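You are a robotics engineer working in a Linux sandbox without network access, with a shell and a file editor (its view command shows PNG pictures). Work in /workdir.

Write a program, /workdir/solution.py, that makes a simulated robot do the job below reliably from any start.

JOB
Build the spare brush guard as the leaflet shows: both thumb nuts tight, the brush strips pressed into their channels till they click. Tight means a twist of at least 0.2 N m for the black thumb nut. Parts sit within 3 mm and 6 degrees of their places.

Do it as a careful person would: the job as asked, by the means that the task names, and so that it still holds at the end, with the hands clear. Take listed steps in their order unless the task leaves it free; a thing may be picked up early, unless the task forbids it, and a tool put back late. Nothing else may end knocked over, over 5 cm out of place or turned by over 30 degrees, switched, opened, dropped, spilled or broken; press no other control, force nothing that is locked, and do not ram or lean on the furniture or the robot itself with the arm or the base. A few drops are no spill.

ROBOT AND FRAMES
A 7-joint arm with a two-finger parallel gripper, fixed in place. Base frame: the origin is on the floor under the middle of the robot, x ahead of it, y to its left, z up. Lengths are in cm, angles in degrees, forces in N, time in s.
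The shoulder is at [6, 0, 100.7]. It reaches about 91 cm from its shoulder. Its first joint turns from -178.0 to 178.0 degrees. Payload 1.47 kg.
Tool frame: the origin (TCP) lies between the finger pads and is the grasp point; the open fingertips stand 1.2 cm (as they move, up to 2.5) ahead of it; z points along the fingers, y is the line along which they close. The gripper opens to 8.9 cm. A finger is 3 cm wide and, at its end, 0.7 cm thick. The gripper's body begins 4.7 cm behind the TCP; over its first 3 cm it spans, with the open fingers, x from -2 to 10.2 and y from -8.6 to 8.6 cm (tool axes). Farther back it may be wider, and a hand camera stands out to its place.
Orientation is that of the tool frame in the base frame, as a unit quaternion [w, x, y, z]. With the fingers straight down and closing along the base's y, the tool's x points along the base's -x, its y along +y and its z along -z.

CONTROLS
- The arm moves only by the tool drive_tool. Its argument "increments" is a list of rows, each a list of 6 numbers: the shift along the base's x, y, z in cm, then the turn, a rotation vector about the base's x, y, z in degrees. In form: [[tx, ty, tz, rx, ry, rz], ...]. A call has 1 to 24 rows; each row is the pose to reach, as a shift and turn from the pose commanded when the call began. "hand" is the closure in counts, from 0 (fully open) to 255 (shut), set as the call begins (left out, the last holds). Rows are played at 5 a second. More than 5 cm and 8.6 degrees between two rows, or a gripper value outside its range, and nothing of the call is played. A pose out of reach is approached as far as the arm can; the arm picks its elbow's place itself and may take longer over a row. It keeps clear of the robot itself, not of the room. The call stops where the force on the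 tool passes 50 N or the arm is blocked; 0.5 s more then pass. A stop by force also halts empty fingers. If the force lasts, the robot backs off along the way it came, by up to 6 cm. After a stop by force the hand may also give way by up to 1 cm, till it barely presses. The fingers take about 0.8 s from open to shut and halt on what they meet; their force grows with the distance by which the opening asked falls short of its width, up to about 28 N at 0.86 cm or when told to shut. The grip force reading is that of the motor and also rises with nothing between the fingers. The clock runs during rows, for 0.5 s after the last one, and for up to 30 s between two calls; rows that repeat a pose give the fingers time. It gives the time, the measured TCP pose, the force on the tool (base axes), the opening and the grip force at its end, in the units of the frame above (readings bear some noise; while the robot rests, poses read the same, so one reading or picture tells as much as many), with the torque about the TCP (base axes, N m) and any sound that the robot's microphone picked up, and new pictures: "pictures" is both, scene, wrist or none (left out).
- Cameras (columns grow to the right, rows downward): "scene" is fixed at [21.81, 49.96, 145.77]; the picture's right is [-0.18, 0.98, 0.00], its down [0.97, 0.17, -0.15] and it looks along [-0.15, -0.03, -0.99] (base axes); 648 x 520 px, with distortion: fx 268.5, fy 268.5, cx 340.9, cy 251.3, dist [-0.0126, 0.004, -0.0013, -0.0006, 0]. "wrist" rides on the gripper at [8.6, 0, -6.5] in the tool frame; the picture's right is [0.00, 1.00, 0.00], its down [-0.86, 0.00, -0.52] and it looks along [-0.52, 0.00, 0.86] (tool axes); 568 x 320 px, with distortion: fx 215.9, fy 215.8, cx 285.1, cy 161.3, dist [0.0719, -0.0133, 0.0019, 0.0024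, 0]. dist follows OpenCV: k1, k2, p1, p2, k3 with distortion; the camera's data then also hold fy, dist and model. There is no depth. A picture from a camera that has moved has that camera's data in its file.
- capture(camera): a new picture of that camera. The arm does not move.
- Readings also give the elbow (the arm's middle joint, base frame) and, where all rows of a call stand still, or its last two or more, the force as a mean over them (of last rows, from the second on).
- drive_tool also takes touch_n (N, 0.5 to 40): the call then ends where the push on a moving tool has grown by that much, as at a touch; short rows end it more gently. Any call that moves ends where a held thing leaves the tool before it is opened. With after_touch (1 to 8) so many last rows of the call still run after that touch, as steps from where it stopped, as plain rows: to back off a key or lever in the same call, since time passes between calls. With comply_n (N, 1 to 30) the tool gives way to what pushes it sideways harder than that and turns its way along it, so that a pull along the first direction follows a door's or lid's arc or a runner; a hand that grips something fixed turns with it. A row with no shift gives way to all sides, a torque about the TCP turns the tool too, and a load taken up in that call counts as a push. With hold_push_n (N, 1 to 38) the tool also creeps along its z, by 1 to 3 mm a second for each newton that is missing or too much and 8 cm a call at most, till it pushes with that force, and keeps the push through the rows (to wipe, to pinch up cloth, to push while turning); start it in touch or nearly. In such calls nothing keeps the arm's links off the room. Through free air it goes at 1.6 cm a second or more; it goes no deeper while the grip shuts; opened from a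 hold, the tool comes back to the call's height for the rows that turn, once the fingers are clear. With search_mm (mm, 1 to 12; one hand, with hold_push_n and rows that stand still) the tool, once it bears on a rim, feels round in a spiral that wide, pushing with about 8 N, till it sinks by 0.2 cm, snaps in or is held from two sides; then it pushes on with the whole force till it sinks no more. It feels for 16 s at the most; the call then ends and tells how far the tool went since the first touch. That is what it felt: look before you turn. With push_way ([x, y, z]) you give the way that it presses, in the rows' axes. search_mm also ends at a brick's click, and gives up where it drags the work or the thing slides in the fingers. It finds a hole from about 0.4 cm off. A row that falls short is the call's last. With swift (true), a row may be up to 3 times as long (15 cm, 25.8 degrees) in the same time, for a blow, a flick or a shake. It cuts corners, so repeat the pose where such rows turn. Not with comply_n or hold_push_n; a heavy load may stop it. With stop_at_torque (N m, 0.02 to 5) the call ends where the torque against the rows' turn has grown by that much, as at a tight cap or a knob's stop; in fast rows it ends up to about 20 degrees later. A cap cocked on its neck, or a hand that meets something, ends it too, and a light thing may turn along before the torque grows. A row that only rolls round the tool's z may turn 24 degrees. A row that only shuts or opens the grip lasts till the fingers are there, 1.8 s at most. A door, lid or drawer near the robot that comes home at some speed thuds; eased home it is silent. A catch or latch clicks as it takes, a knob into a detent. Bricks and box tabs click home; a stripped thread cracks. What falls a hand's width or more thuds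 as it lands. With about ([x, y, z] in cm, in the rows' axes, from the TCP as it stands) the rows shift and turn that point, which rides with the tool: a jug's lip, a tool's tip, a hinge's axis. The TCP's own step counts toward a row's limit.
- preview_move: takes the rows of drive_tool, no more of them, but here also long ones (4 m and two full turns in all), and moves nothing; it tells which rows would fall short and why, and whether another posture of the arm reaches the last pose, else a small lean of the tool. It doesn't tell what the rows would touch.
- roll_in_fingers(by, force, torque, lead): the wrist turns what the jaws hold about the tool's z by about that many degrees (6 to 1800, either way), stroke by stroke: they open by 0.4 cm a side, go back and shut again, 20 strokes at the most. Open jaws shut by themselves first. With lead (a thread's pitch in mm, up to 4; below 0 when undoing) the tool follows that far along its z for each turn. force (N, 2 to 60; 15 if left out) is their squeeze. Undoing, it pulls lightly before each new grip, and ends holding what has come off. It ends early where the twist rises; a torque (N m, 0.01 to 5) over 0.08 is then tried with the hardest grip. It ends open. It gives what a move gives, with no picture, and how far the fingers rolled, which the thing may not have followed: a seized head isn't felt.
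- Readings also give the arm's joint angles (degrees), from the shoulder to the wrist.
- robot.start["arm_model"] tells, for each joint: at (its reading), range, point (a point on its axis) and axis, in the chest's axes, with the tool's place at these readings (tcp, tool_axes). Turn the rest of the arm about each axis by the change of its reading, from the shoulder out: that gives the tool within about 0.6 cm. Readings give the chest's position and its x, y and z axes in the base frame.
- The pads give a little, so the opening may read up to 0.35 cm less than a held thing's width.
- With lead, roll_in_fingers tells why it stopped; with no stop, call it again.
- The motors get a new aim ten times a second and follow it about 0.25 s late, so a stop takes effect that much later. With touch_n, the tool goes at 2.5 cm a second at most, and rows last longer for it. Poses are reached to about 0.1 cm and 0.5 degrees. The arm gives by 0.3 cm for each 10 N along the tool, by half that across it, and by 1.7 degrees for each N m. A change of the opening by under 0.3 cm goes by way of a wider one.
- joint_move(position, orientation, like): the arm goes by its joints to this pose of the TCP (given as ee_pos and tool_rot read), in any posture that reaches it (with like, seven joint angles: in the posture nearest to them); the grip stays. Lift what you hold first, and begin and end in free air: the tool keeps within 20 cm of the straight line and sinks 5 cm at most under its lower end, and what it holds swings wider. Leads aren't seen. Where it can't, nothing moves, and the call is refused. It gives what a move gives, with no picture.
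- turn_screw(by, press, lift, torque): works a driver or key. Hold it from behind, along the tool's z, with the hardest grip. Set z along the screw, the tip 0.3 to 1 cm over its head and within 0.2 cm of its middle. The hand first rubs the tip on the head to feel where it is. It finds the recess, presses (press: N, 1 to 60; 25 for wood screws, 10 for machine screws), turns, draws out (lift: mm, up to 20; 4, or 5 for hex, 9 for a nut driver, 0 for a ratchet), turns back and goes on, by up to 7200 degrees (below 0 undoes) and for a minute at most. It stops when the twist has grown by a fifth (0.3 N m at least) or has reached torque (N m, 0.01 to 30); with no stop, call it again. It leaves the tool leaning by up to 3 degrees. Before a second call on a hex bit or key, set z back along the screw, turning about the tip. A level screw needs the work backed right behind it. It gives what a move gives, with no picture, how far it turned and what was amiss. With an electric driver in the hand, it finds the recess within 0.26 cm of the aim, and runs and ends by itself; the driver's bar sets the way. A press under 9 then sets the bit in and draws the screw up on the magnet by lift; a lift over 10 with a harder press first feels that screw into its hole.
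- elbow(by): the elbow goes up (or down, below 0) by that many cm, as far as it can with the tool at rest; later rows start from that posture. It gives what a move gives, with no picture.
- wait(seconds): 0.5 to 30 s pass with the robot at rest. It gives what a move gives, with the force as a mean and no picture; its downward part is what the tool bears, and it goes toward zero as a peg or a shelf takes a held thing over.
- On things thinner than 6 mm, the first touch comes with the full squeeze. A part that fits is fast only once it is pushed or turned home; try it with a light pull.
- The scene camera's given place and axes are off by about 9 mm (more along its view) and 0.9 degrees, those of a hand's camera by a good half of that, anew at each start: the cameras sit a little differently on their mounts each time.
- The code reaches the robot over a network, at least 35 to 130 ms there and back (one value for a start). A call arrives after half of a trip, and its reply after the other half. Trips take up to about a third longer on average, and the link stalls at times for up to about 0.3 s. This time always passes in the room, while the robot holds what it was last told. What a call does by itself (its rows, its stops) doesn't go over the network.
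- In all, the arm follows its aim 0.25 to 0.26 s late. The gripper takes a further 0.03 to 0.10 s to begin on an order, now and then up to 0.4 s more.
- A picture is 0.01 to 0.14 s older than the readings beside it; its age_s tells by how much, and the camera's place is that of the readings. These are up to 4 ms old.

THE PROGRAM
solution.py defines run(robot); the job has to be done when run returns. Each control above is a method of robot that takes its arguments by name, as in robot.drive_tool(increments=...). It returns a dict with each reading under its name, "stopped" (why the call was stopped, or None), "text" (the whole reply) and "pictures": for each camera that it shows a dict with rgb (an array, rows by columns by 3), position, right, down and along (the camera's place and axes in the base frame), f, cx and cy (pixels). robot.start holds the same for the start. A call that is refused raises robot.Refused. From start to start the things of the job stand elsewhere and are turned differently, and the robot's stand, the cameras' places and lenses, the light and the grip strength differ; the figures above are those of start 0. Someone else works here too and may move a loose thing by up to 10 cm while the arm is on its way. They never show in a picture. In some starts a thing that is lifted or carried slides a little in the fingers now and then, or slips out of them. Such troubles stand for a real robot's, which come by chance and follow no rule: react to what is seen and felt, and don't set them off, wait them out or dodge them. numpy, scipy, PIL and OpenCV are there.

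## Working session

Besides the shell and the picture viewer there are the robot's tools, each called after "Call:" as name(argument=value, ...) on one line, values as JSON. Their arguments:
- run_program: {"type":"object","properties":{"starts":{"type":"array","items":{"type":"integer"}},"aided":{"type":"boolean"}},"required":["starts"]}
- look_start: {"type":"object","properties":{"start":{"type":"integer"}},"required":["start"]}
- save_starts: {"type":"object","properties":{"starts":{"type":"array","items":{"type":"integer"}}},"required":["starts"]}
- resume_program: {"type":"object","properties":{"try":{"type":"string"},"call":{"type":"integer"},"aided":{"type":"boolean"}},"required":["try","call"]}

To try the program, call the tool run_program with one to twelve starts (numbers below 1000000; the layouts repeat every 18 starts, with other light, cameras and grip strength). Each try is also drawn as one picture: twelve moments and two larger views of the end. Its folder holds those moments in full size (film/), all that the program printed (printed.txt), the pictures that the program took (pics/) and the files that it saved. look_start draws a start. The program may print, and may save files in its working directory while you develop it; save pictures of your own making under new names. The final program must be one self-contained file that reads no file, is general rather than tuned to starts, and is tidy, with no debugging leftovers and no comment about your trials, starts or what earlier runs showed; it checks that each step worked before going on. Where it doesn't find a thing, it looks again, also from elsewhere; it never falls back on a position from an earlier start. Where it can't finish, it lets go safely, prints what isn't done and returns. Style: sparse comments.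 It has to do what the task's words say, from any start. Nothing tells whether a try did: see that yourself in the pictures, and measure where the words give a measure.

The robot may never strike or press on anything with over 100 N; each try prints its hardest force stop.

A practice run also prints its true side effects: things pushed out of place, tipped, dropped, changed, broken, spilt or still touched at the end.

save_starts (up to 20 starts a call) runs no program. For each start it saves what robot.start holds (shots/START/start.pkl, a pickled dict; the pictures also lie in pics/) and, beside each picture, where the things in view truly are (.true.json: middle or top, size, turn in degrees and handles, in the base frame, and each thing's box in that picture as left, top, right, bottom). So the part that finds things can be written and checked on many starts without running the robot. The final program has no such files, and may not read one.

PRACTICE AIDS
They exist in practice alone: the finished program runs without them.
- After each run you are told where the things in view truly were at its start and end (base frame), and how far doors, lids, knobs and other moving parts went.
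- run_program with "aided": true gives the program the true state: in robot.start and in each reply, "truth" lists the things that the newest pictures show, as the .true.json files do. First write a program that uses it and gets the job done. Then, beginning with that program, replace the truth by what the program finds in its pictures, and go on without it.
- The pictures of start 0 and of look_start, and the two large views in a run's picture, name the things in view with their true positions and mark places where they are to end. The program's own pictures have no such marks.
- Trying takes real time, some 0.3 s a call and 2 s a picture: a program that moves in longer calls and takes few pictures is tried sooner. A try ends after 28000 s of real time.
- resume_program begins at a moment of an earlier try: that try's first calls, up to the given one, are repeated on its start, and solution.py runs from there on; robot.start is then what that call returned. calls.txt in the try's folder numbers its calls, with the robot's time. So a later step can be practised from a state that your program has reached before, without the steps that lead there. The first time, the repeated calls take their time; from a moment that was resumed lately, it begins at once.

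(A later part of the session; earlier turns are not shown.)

View /workdir/pics/a.png

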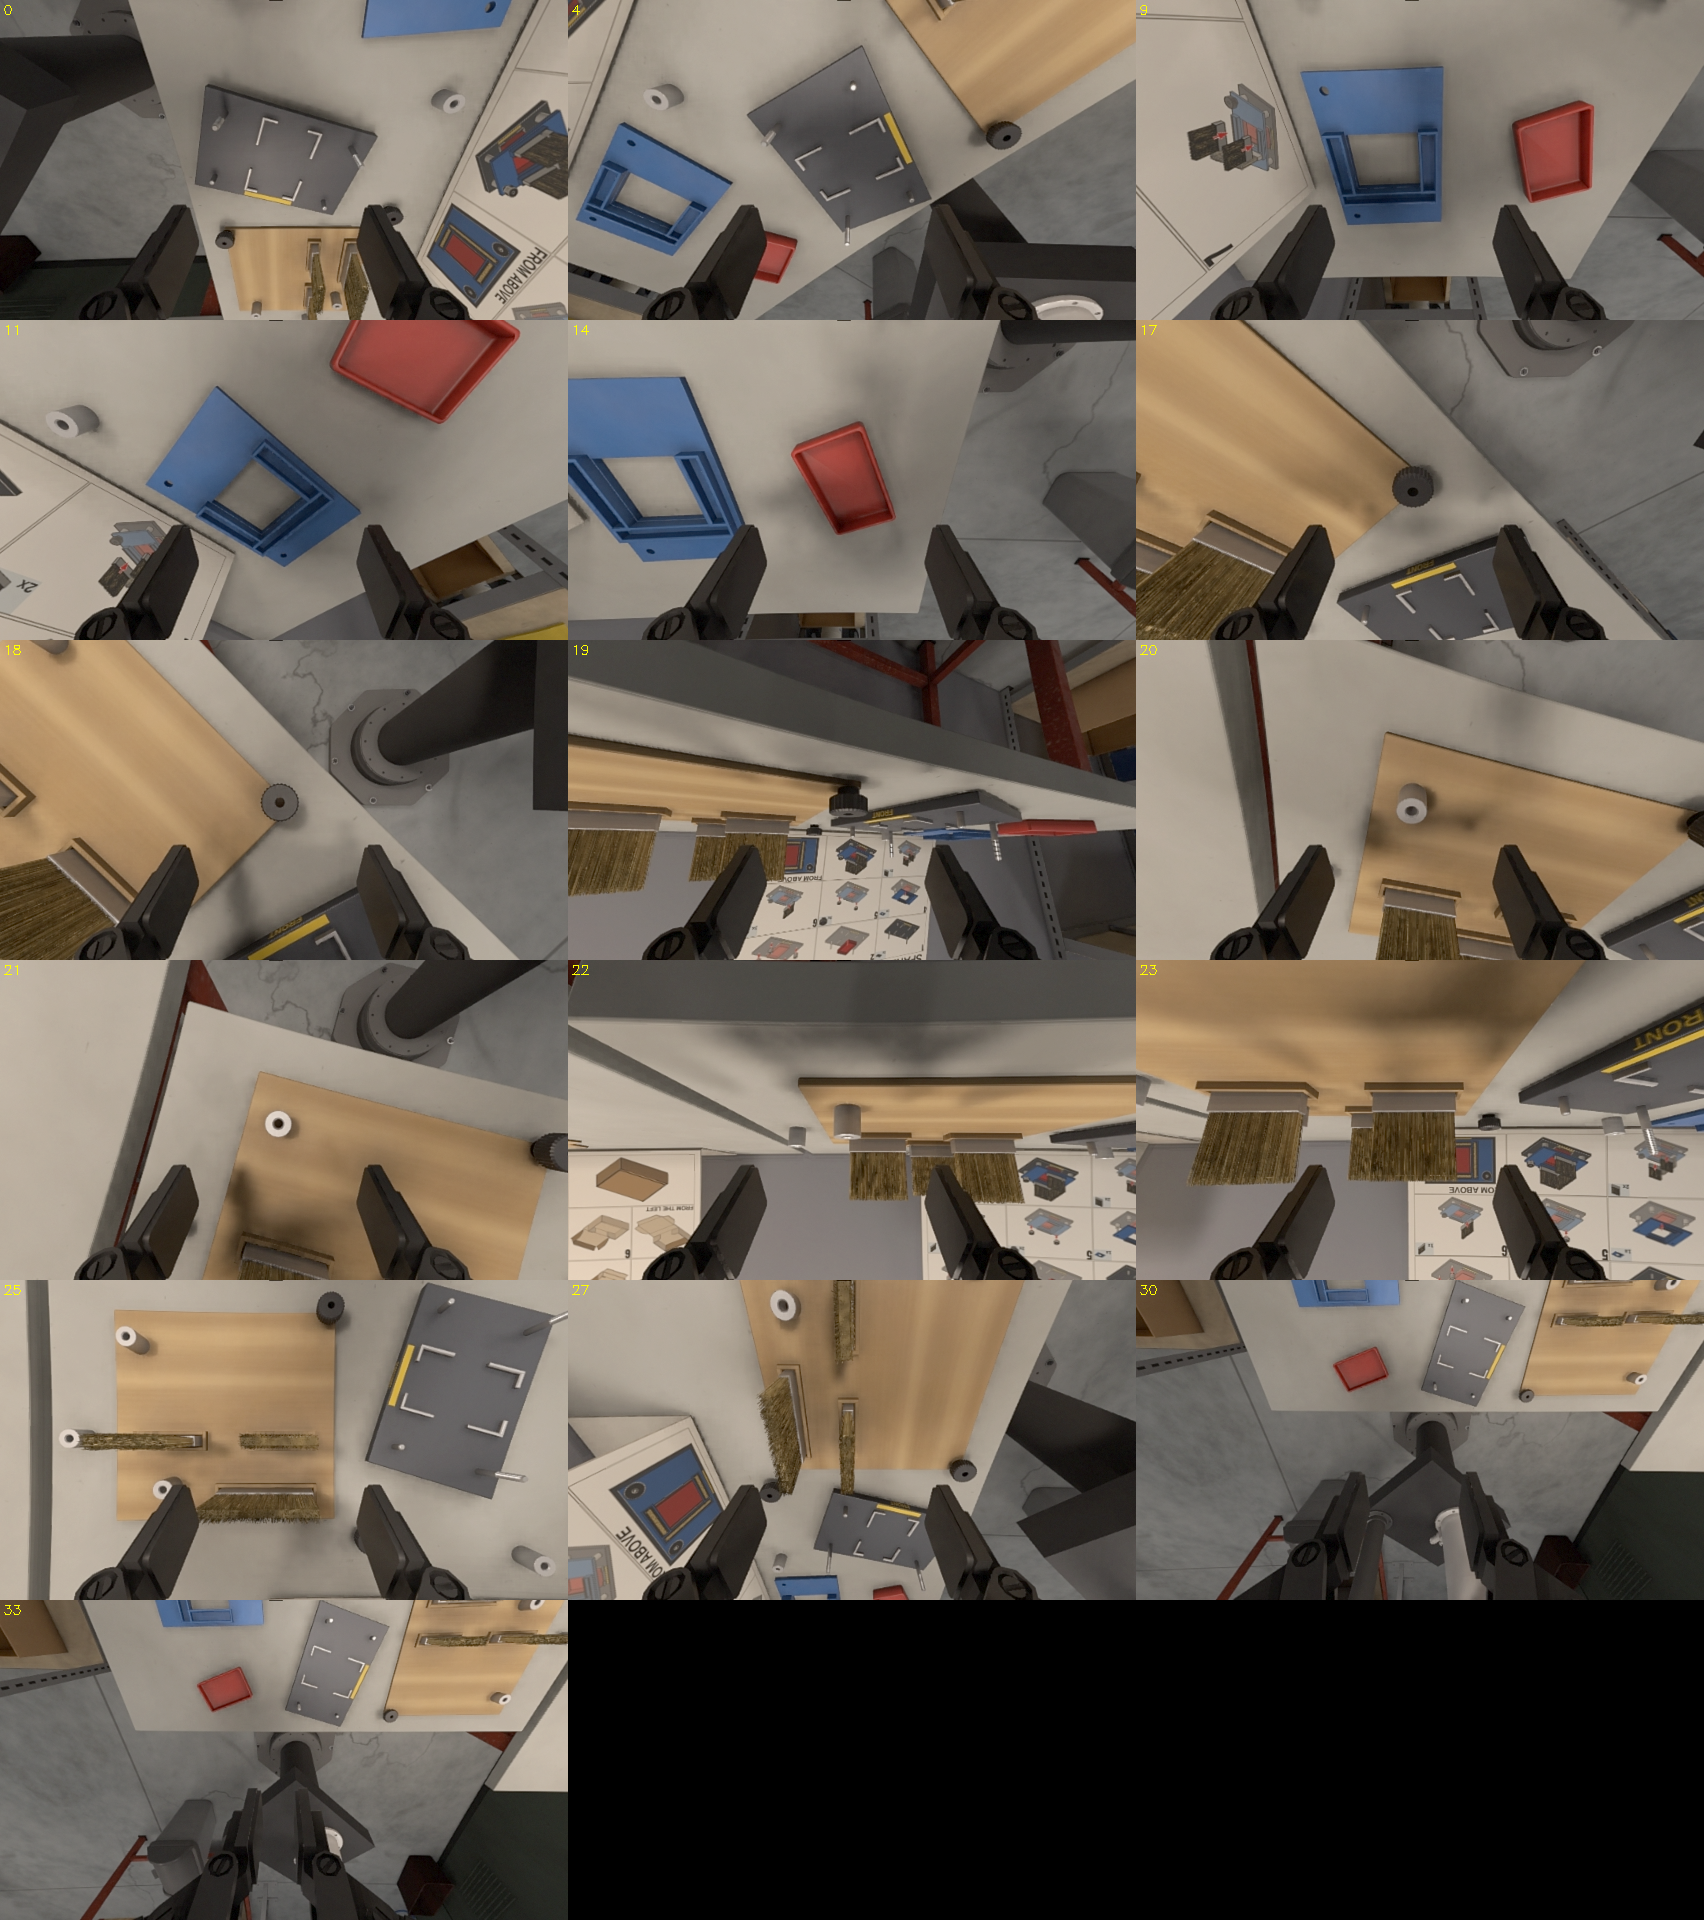

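View /workdir/pics/b.png

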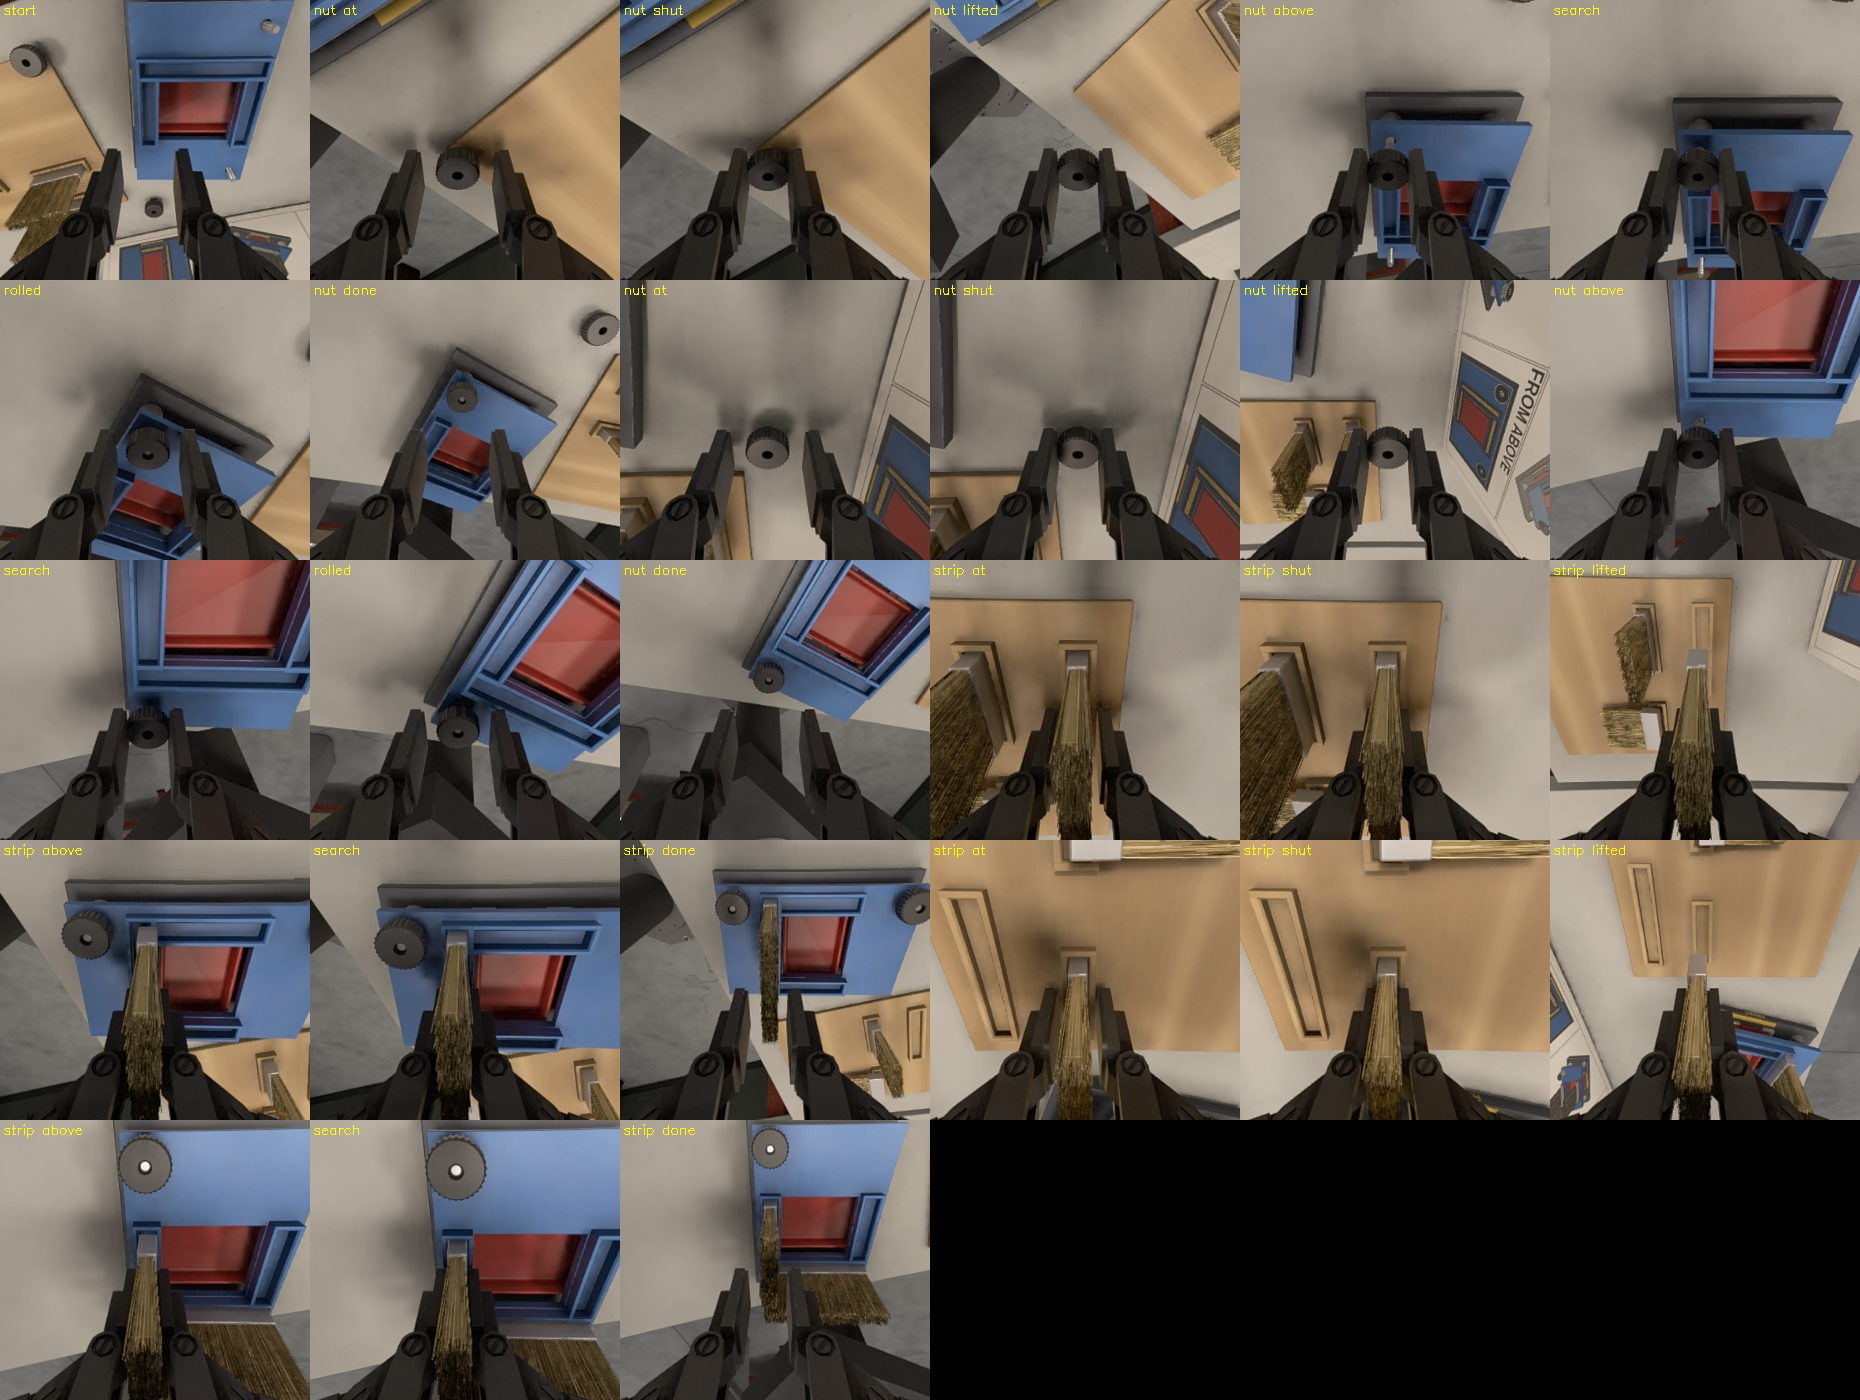

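View /workdir/pics/c.png

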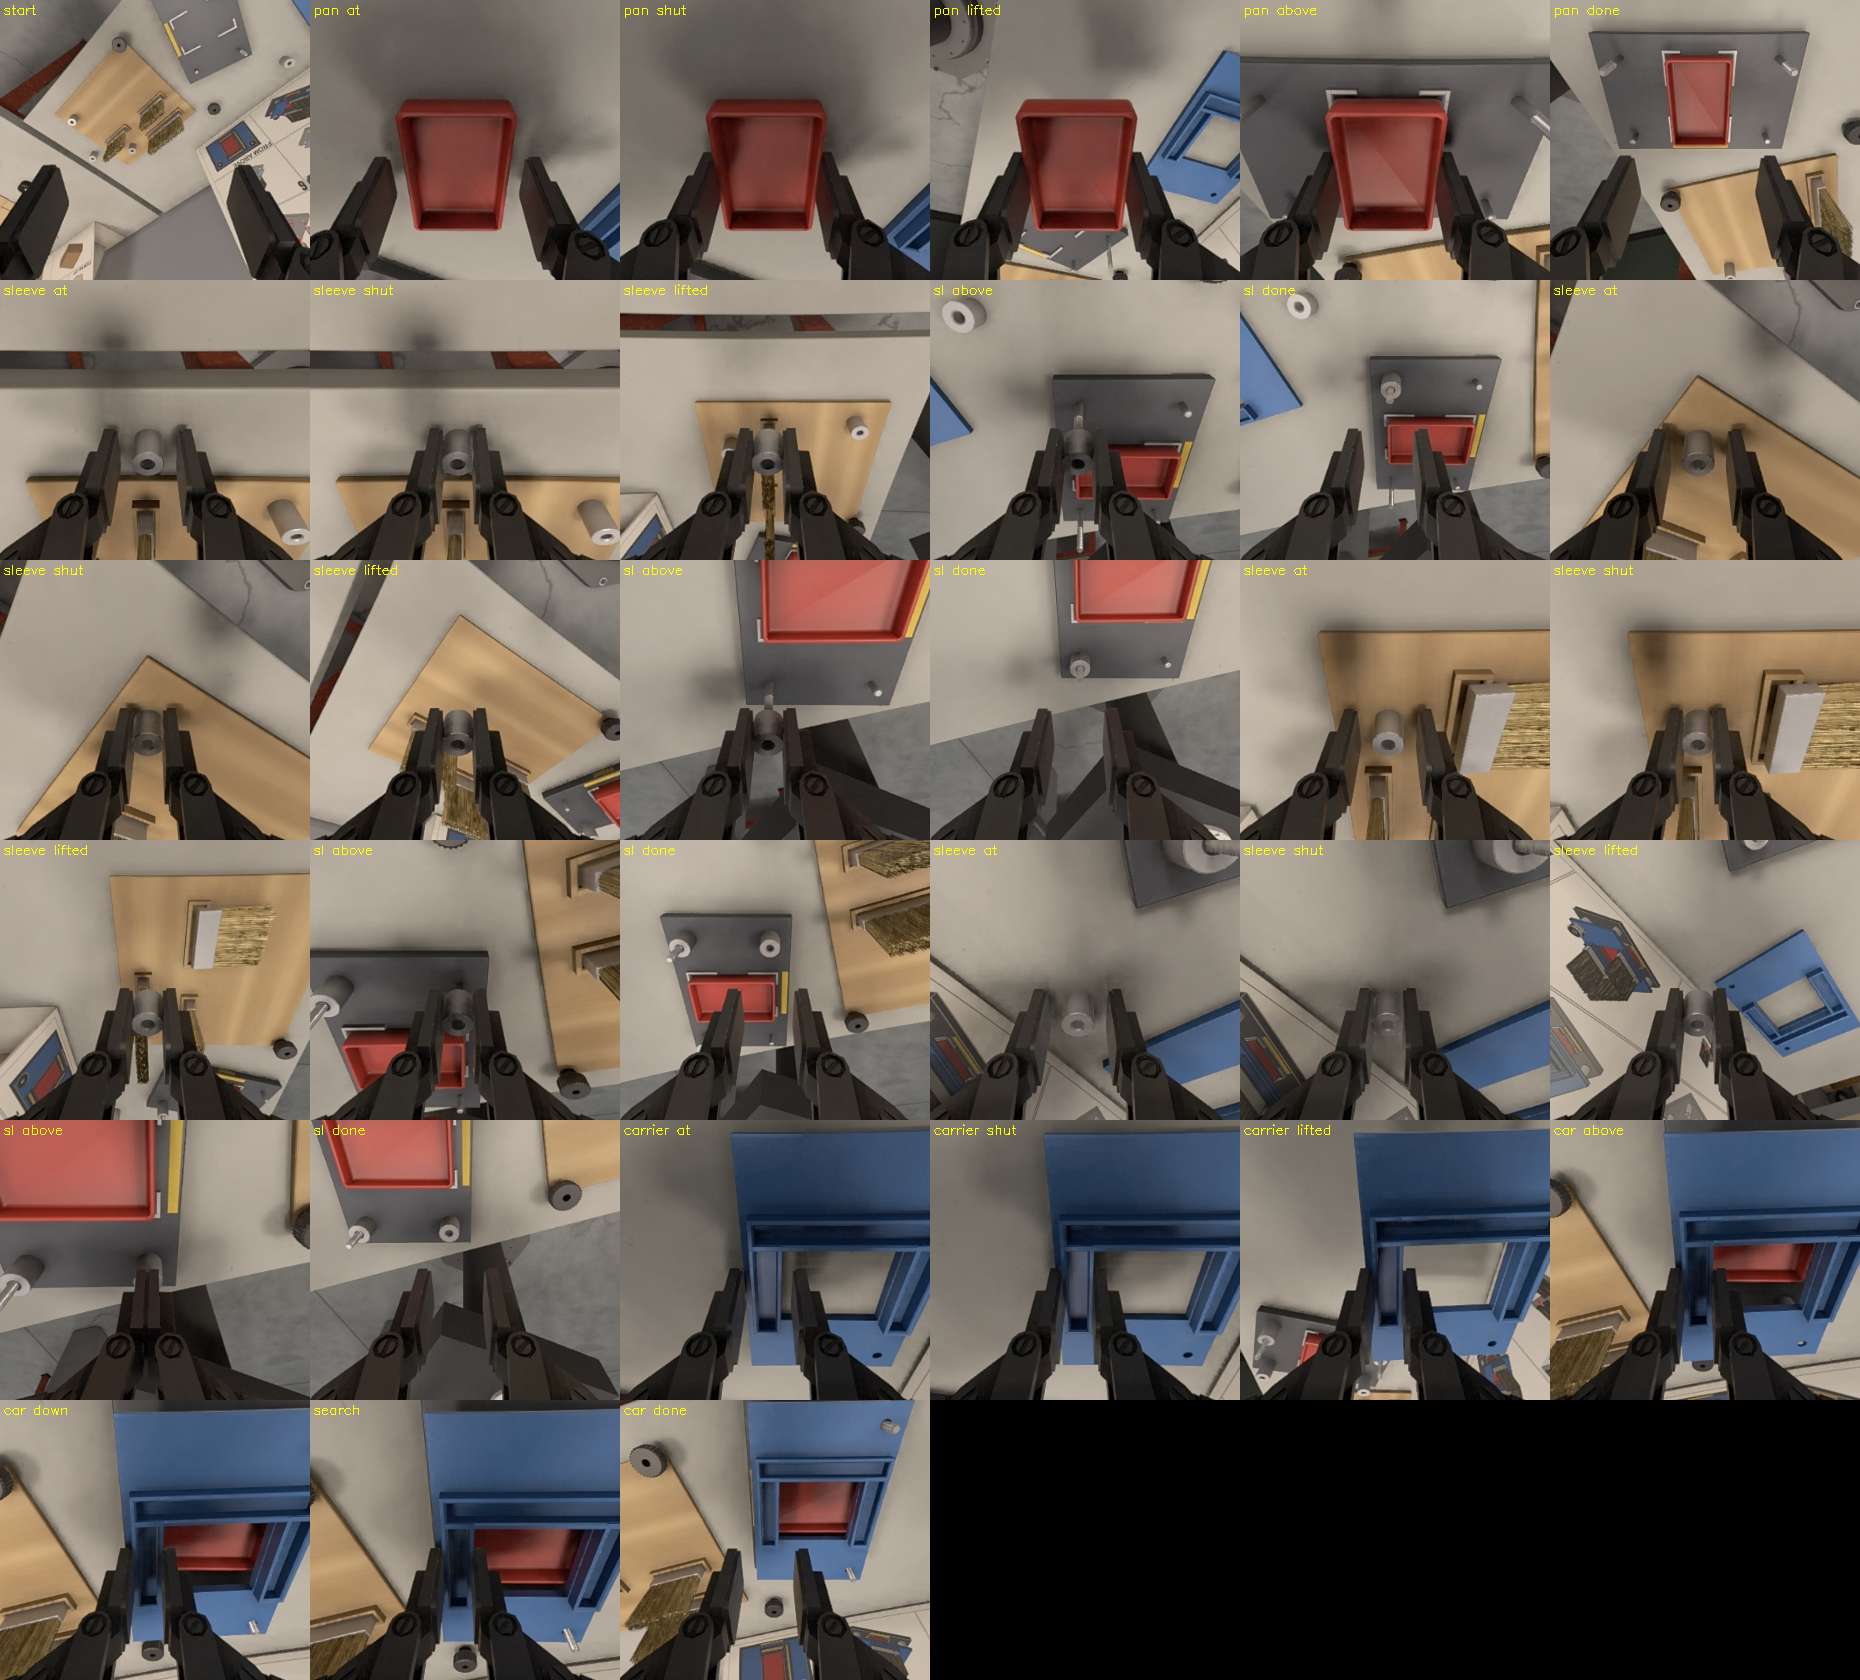

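```bash
cd /workdir; grep -v "^ *fine" runs/009_start1/printed.txt | cut -c1-230 | grep -E "down|search|sl above|STOP" ; cd dev; python cal4.py; python - <<'E'
import pickle
L=pickle.load(open('../runs/010_start1/obs.pkl','rb'))
for o in L:
    if o['tag']=='search': print(o['text'][-420:]); print([k for k in o]); print('---')
print(L[-1]['pictures']['wrist'].keys()); print(L[-1]['truth'][:3])
E
```

```text
30 pan down 32.8 [37.72 35.11 78.05] [  0.06  -0.1  118.25] F [1.1, 0.4, 0.7] [-0.03, 0.02, 0.03] g 5.62 27.7 stopped in row 6: TOUCH
61 sl above 70.5 [41.87 41.85 82.53] [-0.14 -0.08 28.13] F [0.7, 0.5, -0.1] [0.02, 0.01, 0.01] g 1.75 27.9 mean force: [-0.31, -0.03, -0.11]
62 sl down 71.9 [41.88 41.83 82.16] [-0.14 -0.08 28.13] F [-0.1, -0.6, -0.2] [-0.01, -0.01, -0.03] g 1.75 27.7 stopped in row 4: TOUCH
63 search 81.5 [41.8  41.77 78.27] [ 0.58 -0.97 28.01] F [-0.2, 0.1, 1.8] [-0.02, -0.01, -0.01] g 1.75 27.8 mean force: [-1.05, -0.94, 5.37]|the tool went since the first touch: [-0.06, -0.11, -0.02]|stopped in row 3: it sank and 
64 sl down 82.7 [41.8  41.77 78.27] [ 0.58 -0.97 28.01] F [-1.3, 0.6, 0.6] [0.0, 0.02, 0.04] g 1.75 27.7 stopped in row 2: TOUCH
88 sl above 115.0 [29.83 35.47 82.6 ] [ 0.    0.   28.02] F [-0.3, -0.2, 0.1] [0.03, 0.01, -0.01] g 1.8 28.1 mean force: [0.32, -0.09, -0.21]
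89 sl down 119.5 [29.79 35.46 78.28] [ 0.    0.   28.02] F [0.1, 0.4, 0.8] [0.05, -0.04, 0.04] g 1.8 28.1 stopped in row 20: TOUCH
121 sl above 155.2 [45.6  34.79 79.85] [ 0.11 -0.03 28.02] F [0.3, 1.0, -0.1] [-0.01, 0.03, -0.01] g 1.76 28.1 mean force: [0.17, 0.0, -0.28]
122 sl down 157.5 [45.59 34.82 78.32] [ 0.    0.   28.02] F [-0.1, -1.9, 0.9] [-0.02, -0.02, 0.02] g 1.76 27.8 stopped in row 8: TOUCH
STOP stopped in row 1: the held thing left the tool; the commanded pose is now the measured one
144 sl above 185.9 [33.59 28.41 79.99] [-0.36 -0.03 27.77] F [-0.7, 0.0, 0.3] [0.01, 0.0, 0.04] g 0.0 22.8 mean force: [0.15, 0.03, 0.2]
145 sl down 187.1 [33.61 28.41 79.64] [-0.36 -0.03 27.77] F [0.3, 0.3, 0.3] [-0.01, 0.01, -0.02] g 0.0 22.7 stopped in row 3: TOUCH
146 search 204.3 [34.42 28.01 79.62] [-0.03 -0.11 27.77] F [-2.6, 3.1, 9.0] [0.05, 0.13, -0.04] g 0.0 22.8 mean force: [-1.23, 0.74, 7.91]|the tool went since the first touch: [0.81, -0.43, 0.0]
147 sl down 205.4 [34.42 27.83 79.63] [-0.19  0.17 27.77] F [-1.2, -0.5, 3.8] [-0.01, 0.01, -0.02] g 0.0 22.6 stopped in row 2: TOUCH
179 car down 248.0 [39.66 31.67 81.76] [  -0.06   -0.22 -151.87] F [-0.8, -1.0, -2.9] [-0.09, -0.01, 0.07] g 1.69 27.7 stopped in row 8: TOUCH
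180 search 266.1 [39.61 31.36 80.53] [  -0.5     0.36 -152.1 ] F [3.6, 6.8, 3.8] [-0.04, 0.14, -0.15] g 1.69 27.5 mean force: [-0.31, -1.32, 4.68]|the tool went since the first touch: [-0.07, -0.24, -0.15]
181 car down 267.2 [39.59 31.37 80.54] [  -0.36    0.44 -152.23] F [1.0, 1.0, -2.1] [-0.03, -0.09, -0.06] g 1.69 27.5 stopped in row 3: TOUCH
[37.728 35.129 73.971 27.978] {'h': 1.129, 'yx': 3.008, 'y0': -5.803, 'y1': -5.191, 'W': 8.992, 'H': 5.998, 'ph': 2.537, 'pr': 0.235, 'z0': 0.321} [ 0.369 -0.009 -0.851 -0.221  0.289 -0.01 ] 0.22073507350190025
[ 31.975  58.214  74.    -42.655] {'h': 0.578, 'W': 8.17, 'H': 5.385, 'hx': 6.771, 'hy': 3.949, 'hr': 0.326, 'wx': 3.051, 'zt': 1.398, 'a0': 3.24, 'a1': 3.604, 'a2': 4.53, 'a3': 4.956, 'b0': -4.782, 'b1': -4.446, 'b2': -3.312, 'b3': -3.075, 'b4': 3.117, 'b5': 3.334} [ 0.369 -0.009 -0.851 -0.221  0.289 -0.01 ] 0.3281430848378248
int angles: [45.4, 26.7, 4.3, 106.7, -1.9, 47.7, 22.6]
elbow: [18.42, 13.22, 124.35]
joints allow a turn about the tool's z of: [190.0, -230.0]
the tool went since the first touch: [0.01, 0.06, -0.03]
chest position: [0.01, 0.0, 100.68]
chest axes: [[1.0, 0.0001, 0.0], [-0.0001, 1.0, 0.0], [0.0, 0.0, 1.0]]
stopped in row 3: it sank and bears again, or is held from two sides; the commanded pose is now the measured one
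['stopped', 'text', 'time', 'ee_pos', 'tool_rot', 'ft_force', 'mean force', 'moment', 'finger_gap', 'gripper_force', 'joint angles', 'elbow', "joints allow a turn about the tool's z of", 'the tool went since the first touch', 'chest position', 'chest axes', 'stopped in row 3', 'truth', 'pictures', 'tag']
---
oint angles: [56.5, 5.9, -0.4, 137.3, 0.5, 36.6, 27.0]
elbow: [10.56, 6.86, 129.74]
joints allow a turn about the tool's z of: [150.0, -200.0]
the tool went since the first touch: [0.01, -0.01, -0.01]
chest position: [0.01, 0.0, 100.68]
chest axes: [[1.0, -0.0001, 0.0], [0.0001, 1.0, 0.0], [0.0, 0.0, 1.0]]
stopped in row 3: it sank and bears again, or is held from two sides; the commanded pose is now the measured one
['stopped', 'text', 'time', 'ee_pos', 'tool_rot', 'ft_force', 'mean force', 'moment', 'finger_gap', 'gripper_force', 'joint angles', 'elbow', "joints allow a turn about the tool's z of", 'the tool went since the first touch', 'chest position', 'chest axes', 'stopped in row 3', 'truth', 'pictures', 'tag']
---
gles: [37.6, 7.9, 12.2, 135.0, -3.1, 37.5, -65.8]
elbow: [12.44, 6.59, 129.11]
joints allow a turn about the tool's z of: [240.0, -110.0]
the tool went since the first touch: [-0.5, -0.13, -0.81]
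chest position: [0.01, 0.0, 100.68]
chest axes: [[1.0, 0.0, 0.0], [0.0, 1.0, 0.0], [0.0, 0.0, 1.0]]
heard: snap
stopped in row 3: it sank and bears again, or is held from two sides; the commanded pose is now the measured one
['stopped', 'text', 'time', 'ee_pos', 'tool_rot', 'ft_force', 'mean force', 'moment', 'finger_gap', 'gripper_force', 'joint angles', 'elbow', "joints allow a turn about the tool's z of", 'the tool went since the first touch', 'chest position', 'chest axes', 'heard', 'stopped in row 3', 'truth', 'pictures', 'tag']
---
les: [41.6, 16.7, 11.0, 123.6, -4.6, 40.3, 28.0]
elbow: [15.35, 9.39, 127.36]
joints allow a turn about the tool's z of: [160.0, -240.0]
the tool went since the first touch: [-0.16, -0.02, -0.69]
chest position: [0.01, 0.0, 100.68]
chest axes: [[1.0, 0.0, 0.0], [0.0, 1.0, 0.0], [0.0, 0.0, 1.0]]
heard: snap
stopped in row 3: it sank and bears again, or is held from two sides; the commanded pose is now the measured one
['stopped', 'text', 'time', 'ee_pos', 'tool_rot', 'ft_force', 'mean force', 'moment', 'finger_gap', 'gripper_force', 'joint angles', 'elbow', "joints allow a turn about the tool's z of", 'the tool went since the first touch', 'chest position', 'chest axes', 'heard', 'stopped in row 3', 'truth', 'pictures', 'tag']
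---
dict_keys(['position', 'right', 'down', 'along', 'f', 'cx', 'cy', 'fy', 'dist', 'model', 'age_s', 'rgb'])
[{'name': 'guard foot plate', 'centre': [37.7, 35.1, 76.6], 'size': [18.0, 12.0, 5.2], 'yaw': 28.0, 'tilt': 0, 'foot_top_z': [74.0, 79.2]}, {'name': 'catch pan', 'centre': [37.7, 35.1, 76.0], 'size': [5.6, 8.8, 1.6], 'yaw': 28.0, 'tilt': 0, 'foot_top_z': [75.2, 76.8]}, {'name': 'brush carrier', 'centre': [37.6, 35.0, 77.9], 'size': [16.4, 10.8, 1.4], 'yaw': 28.0, 'tilt': 0, 'foot_top_z': [77.2, 78.6]}]
```

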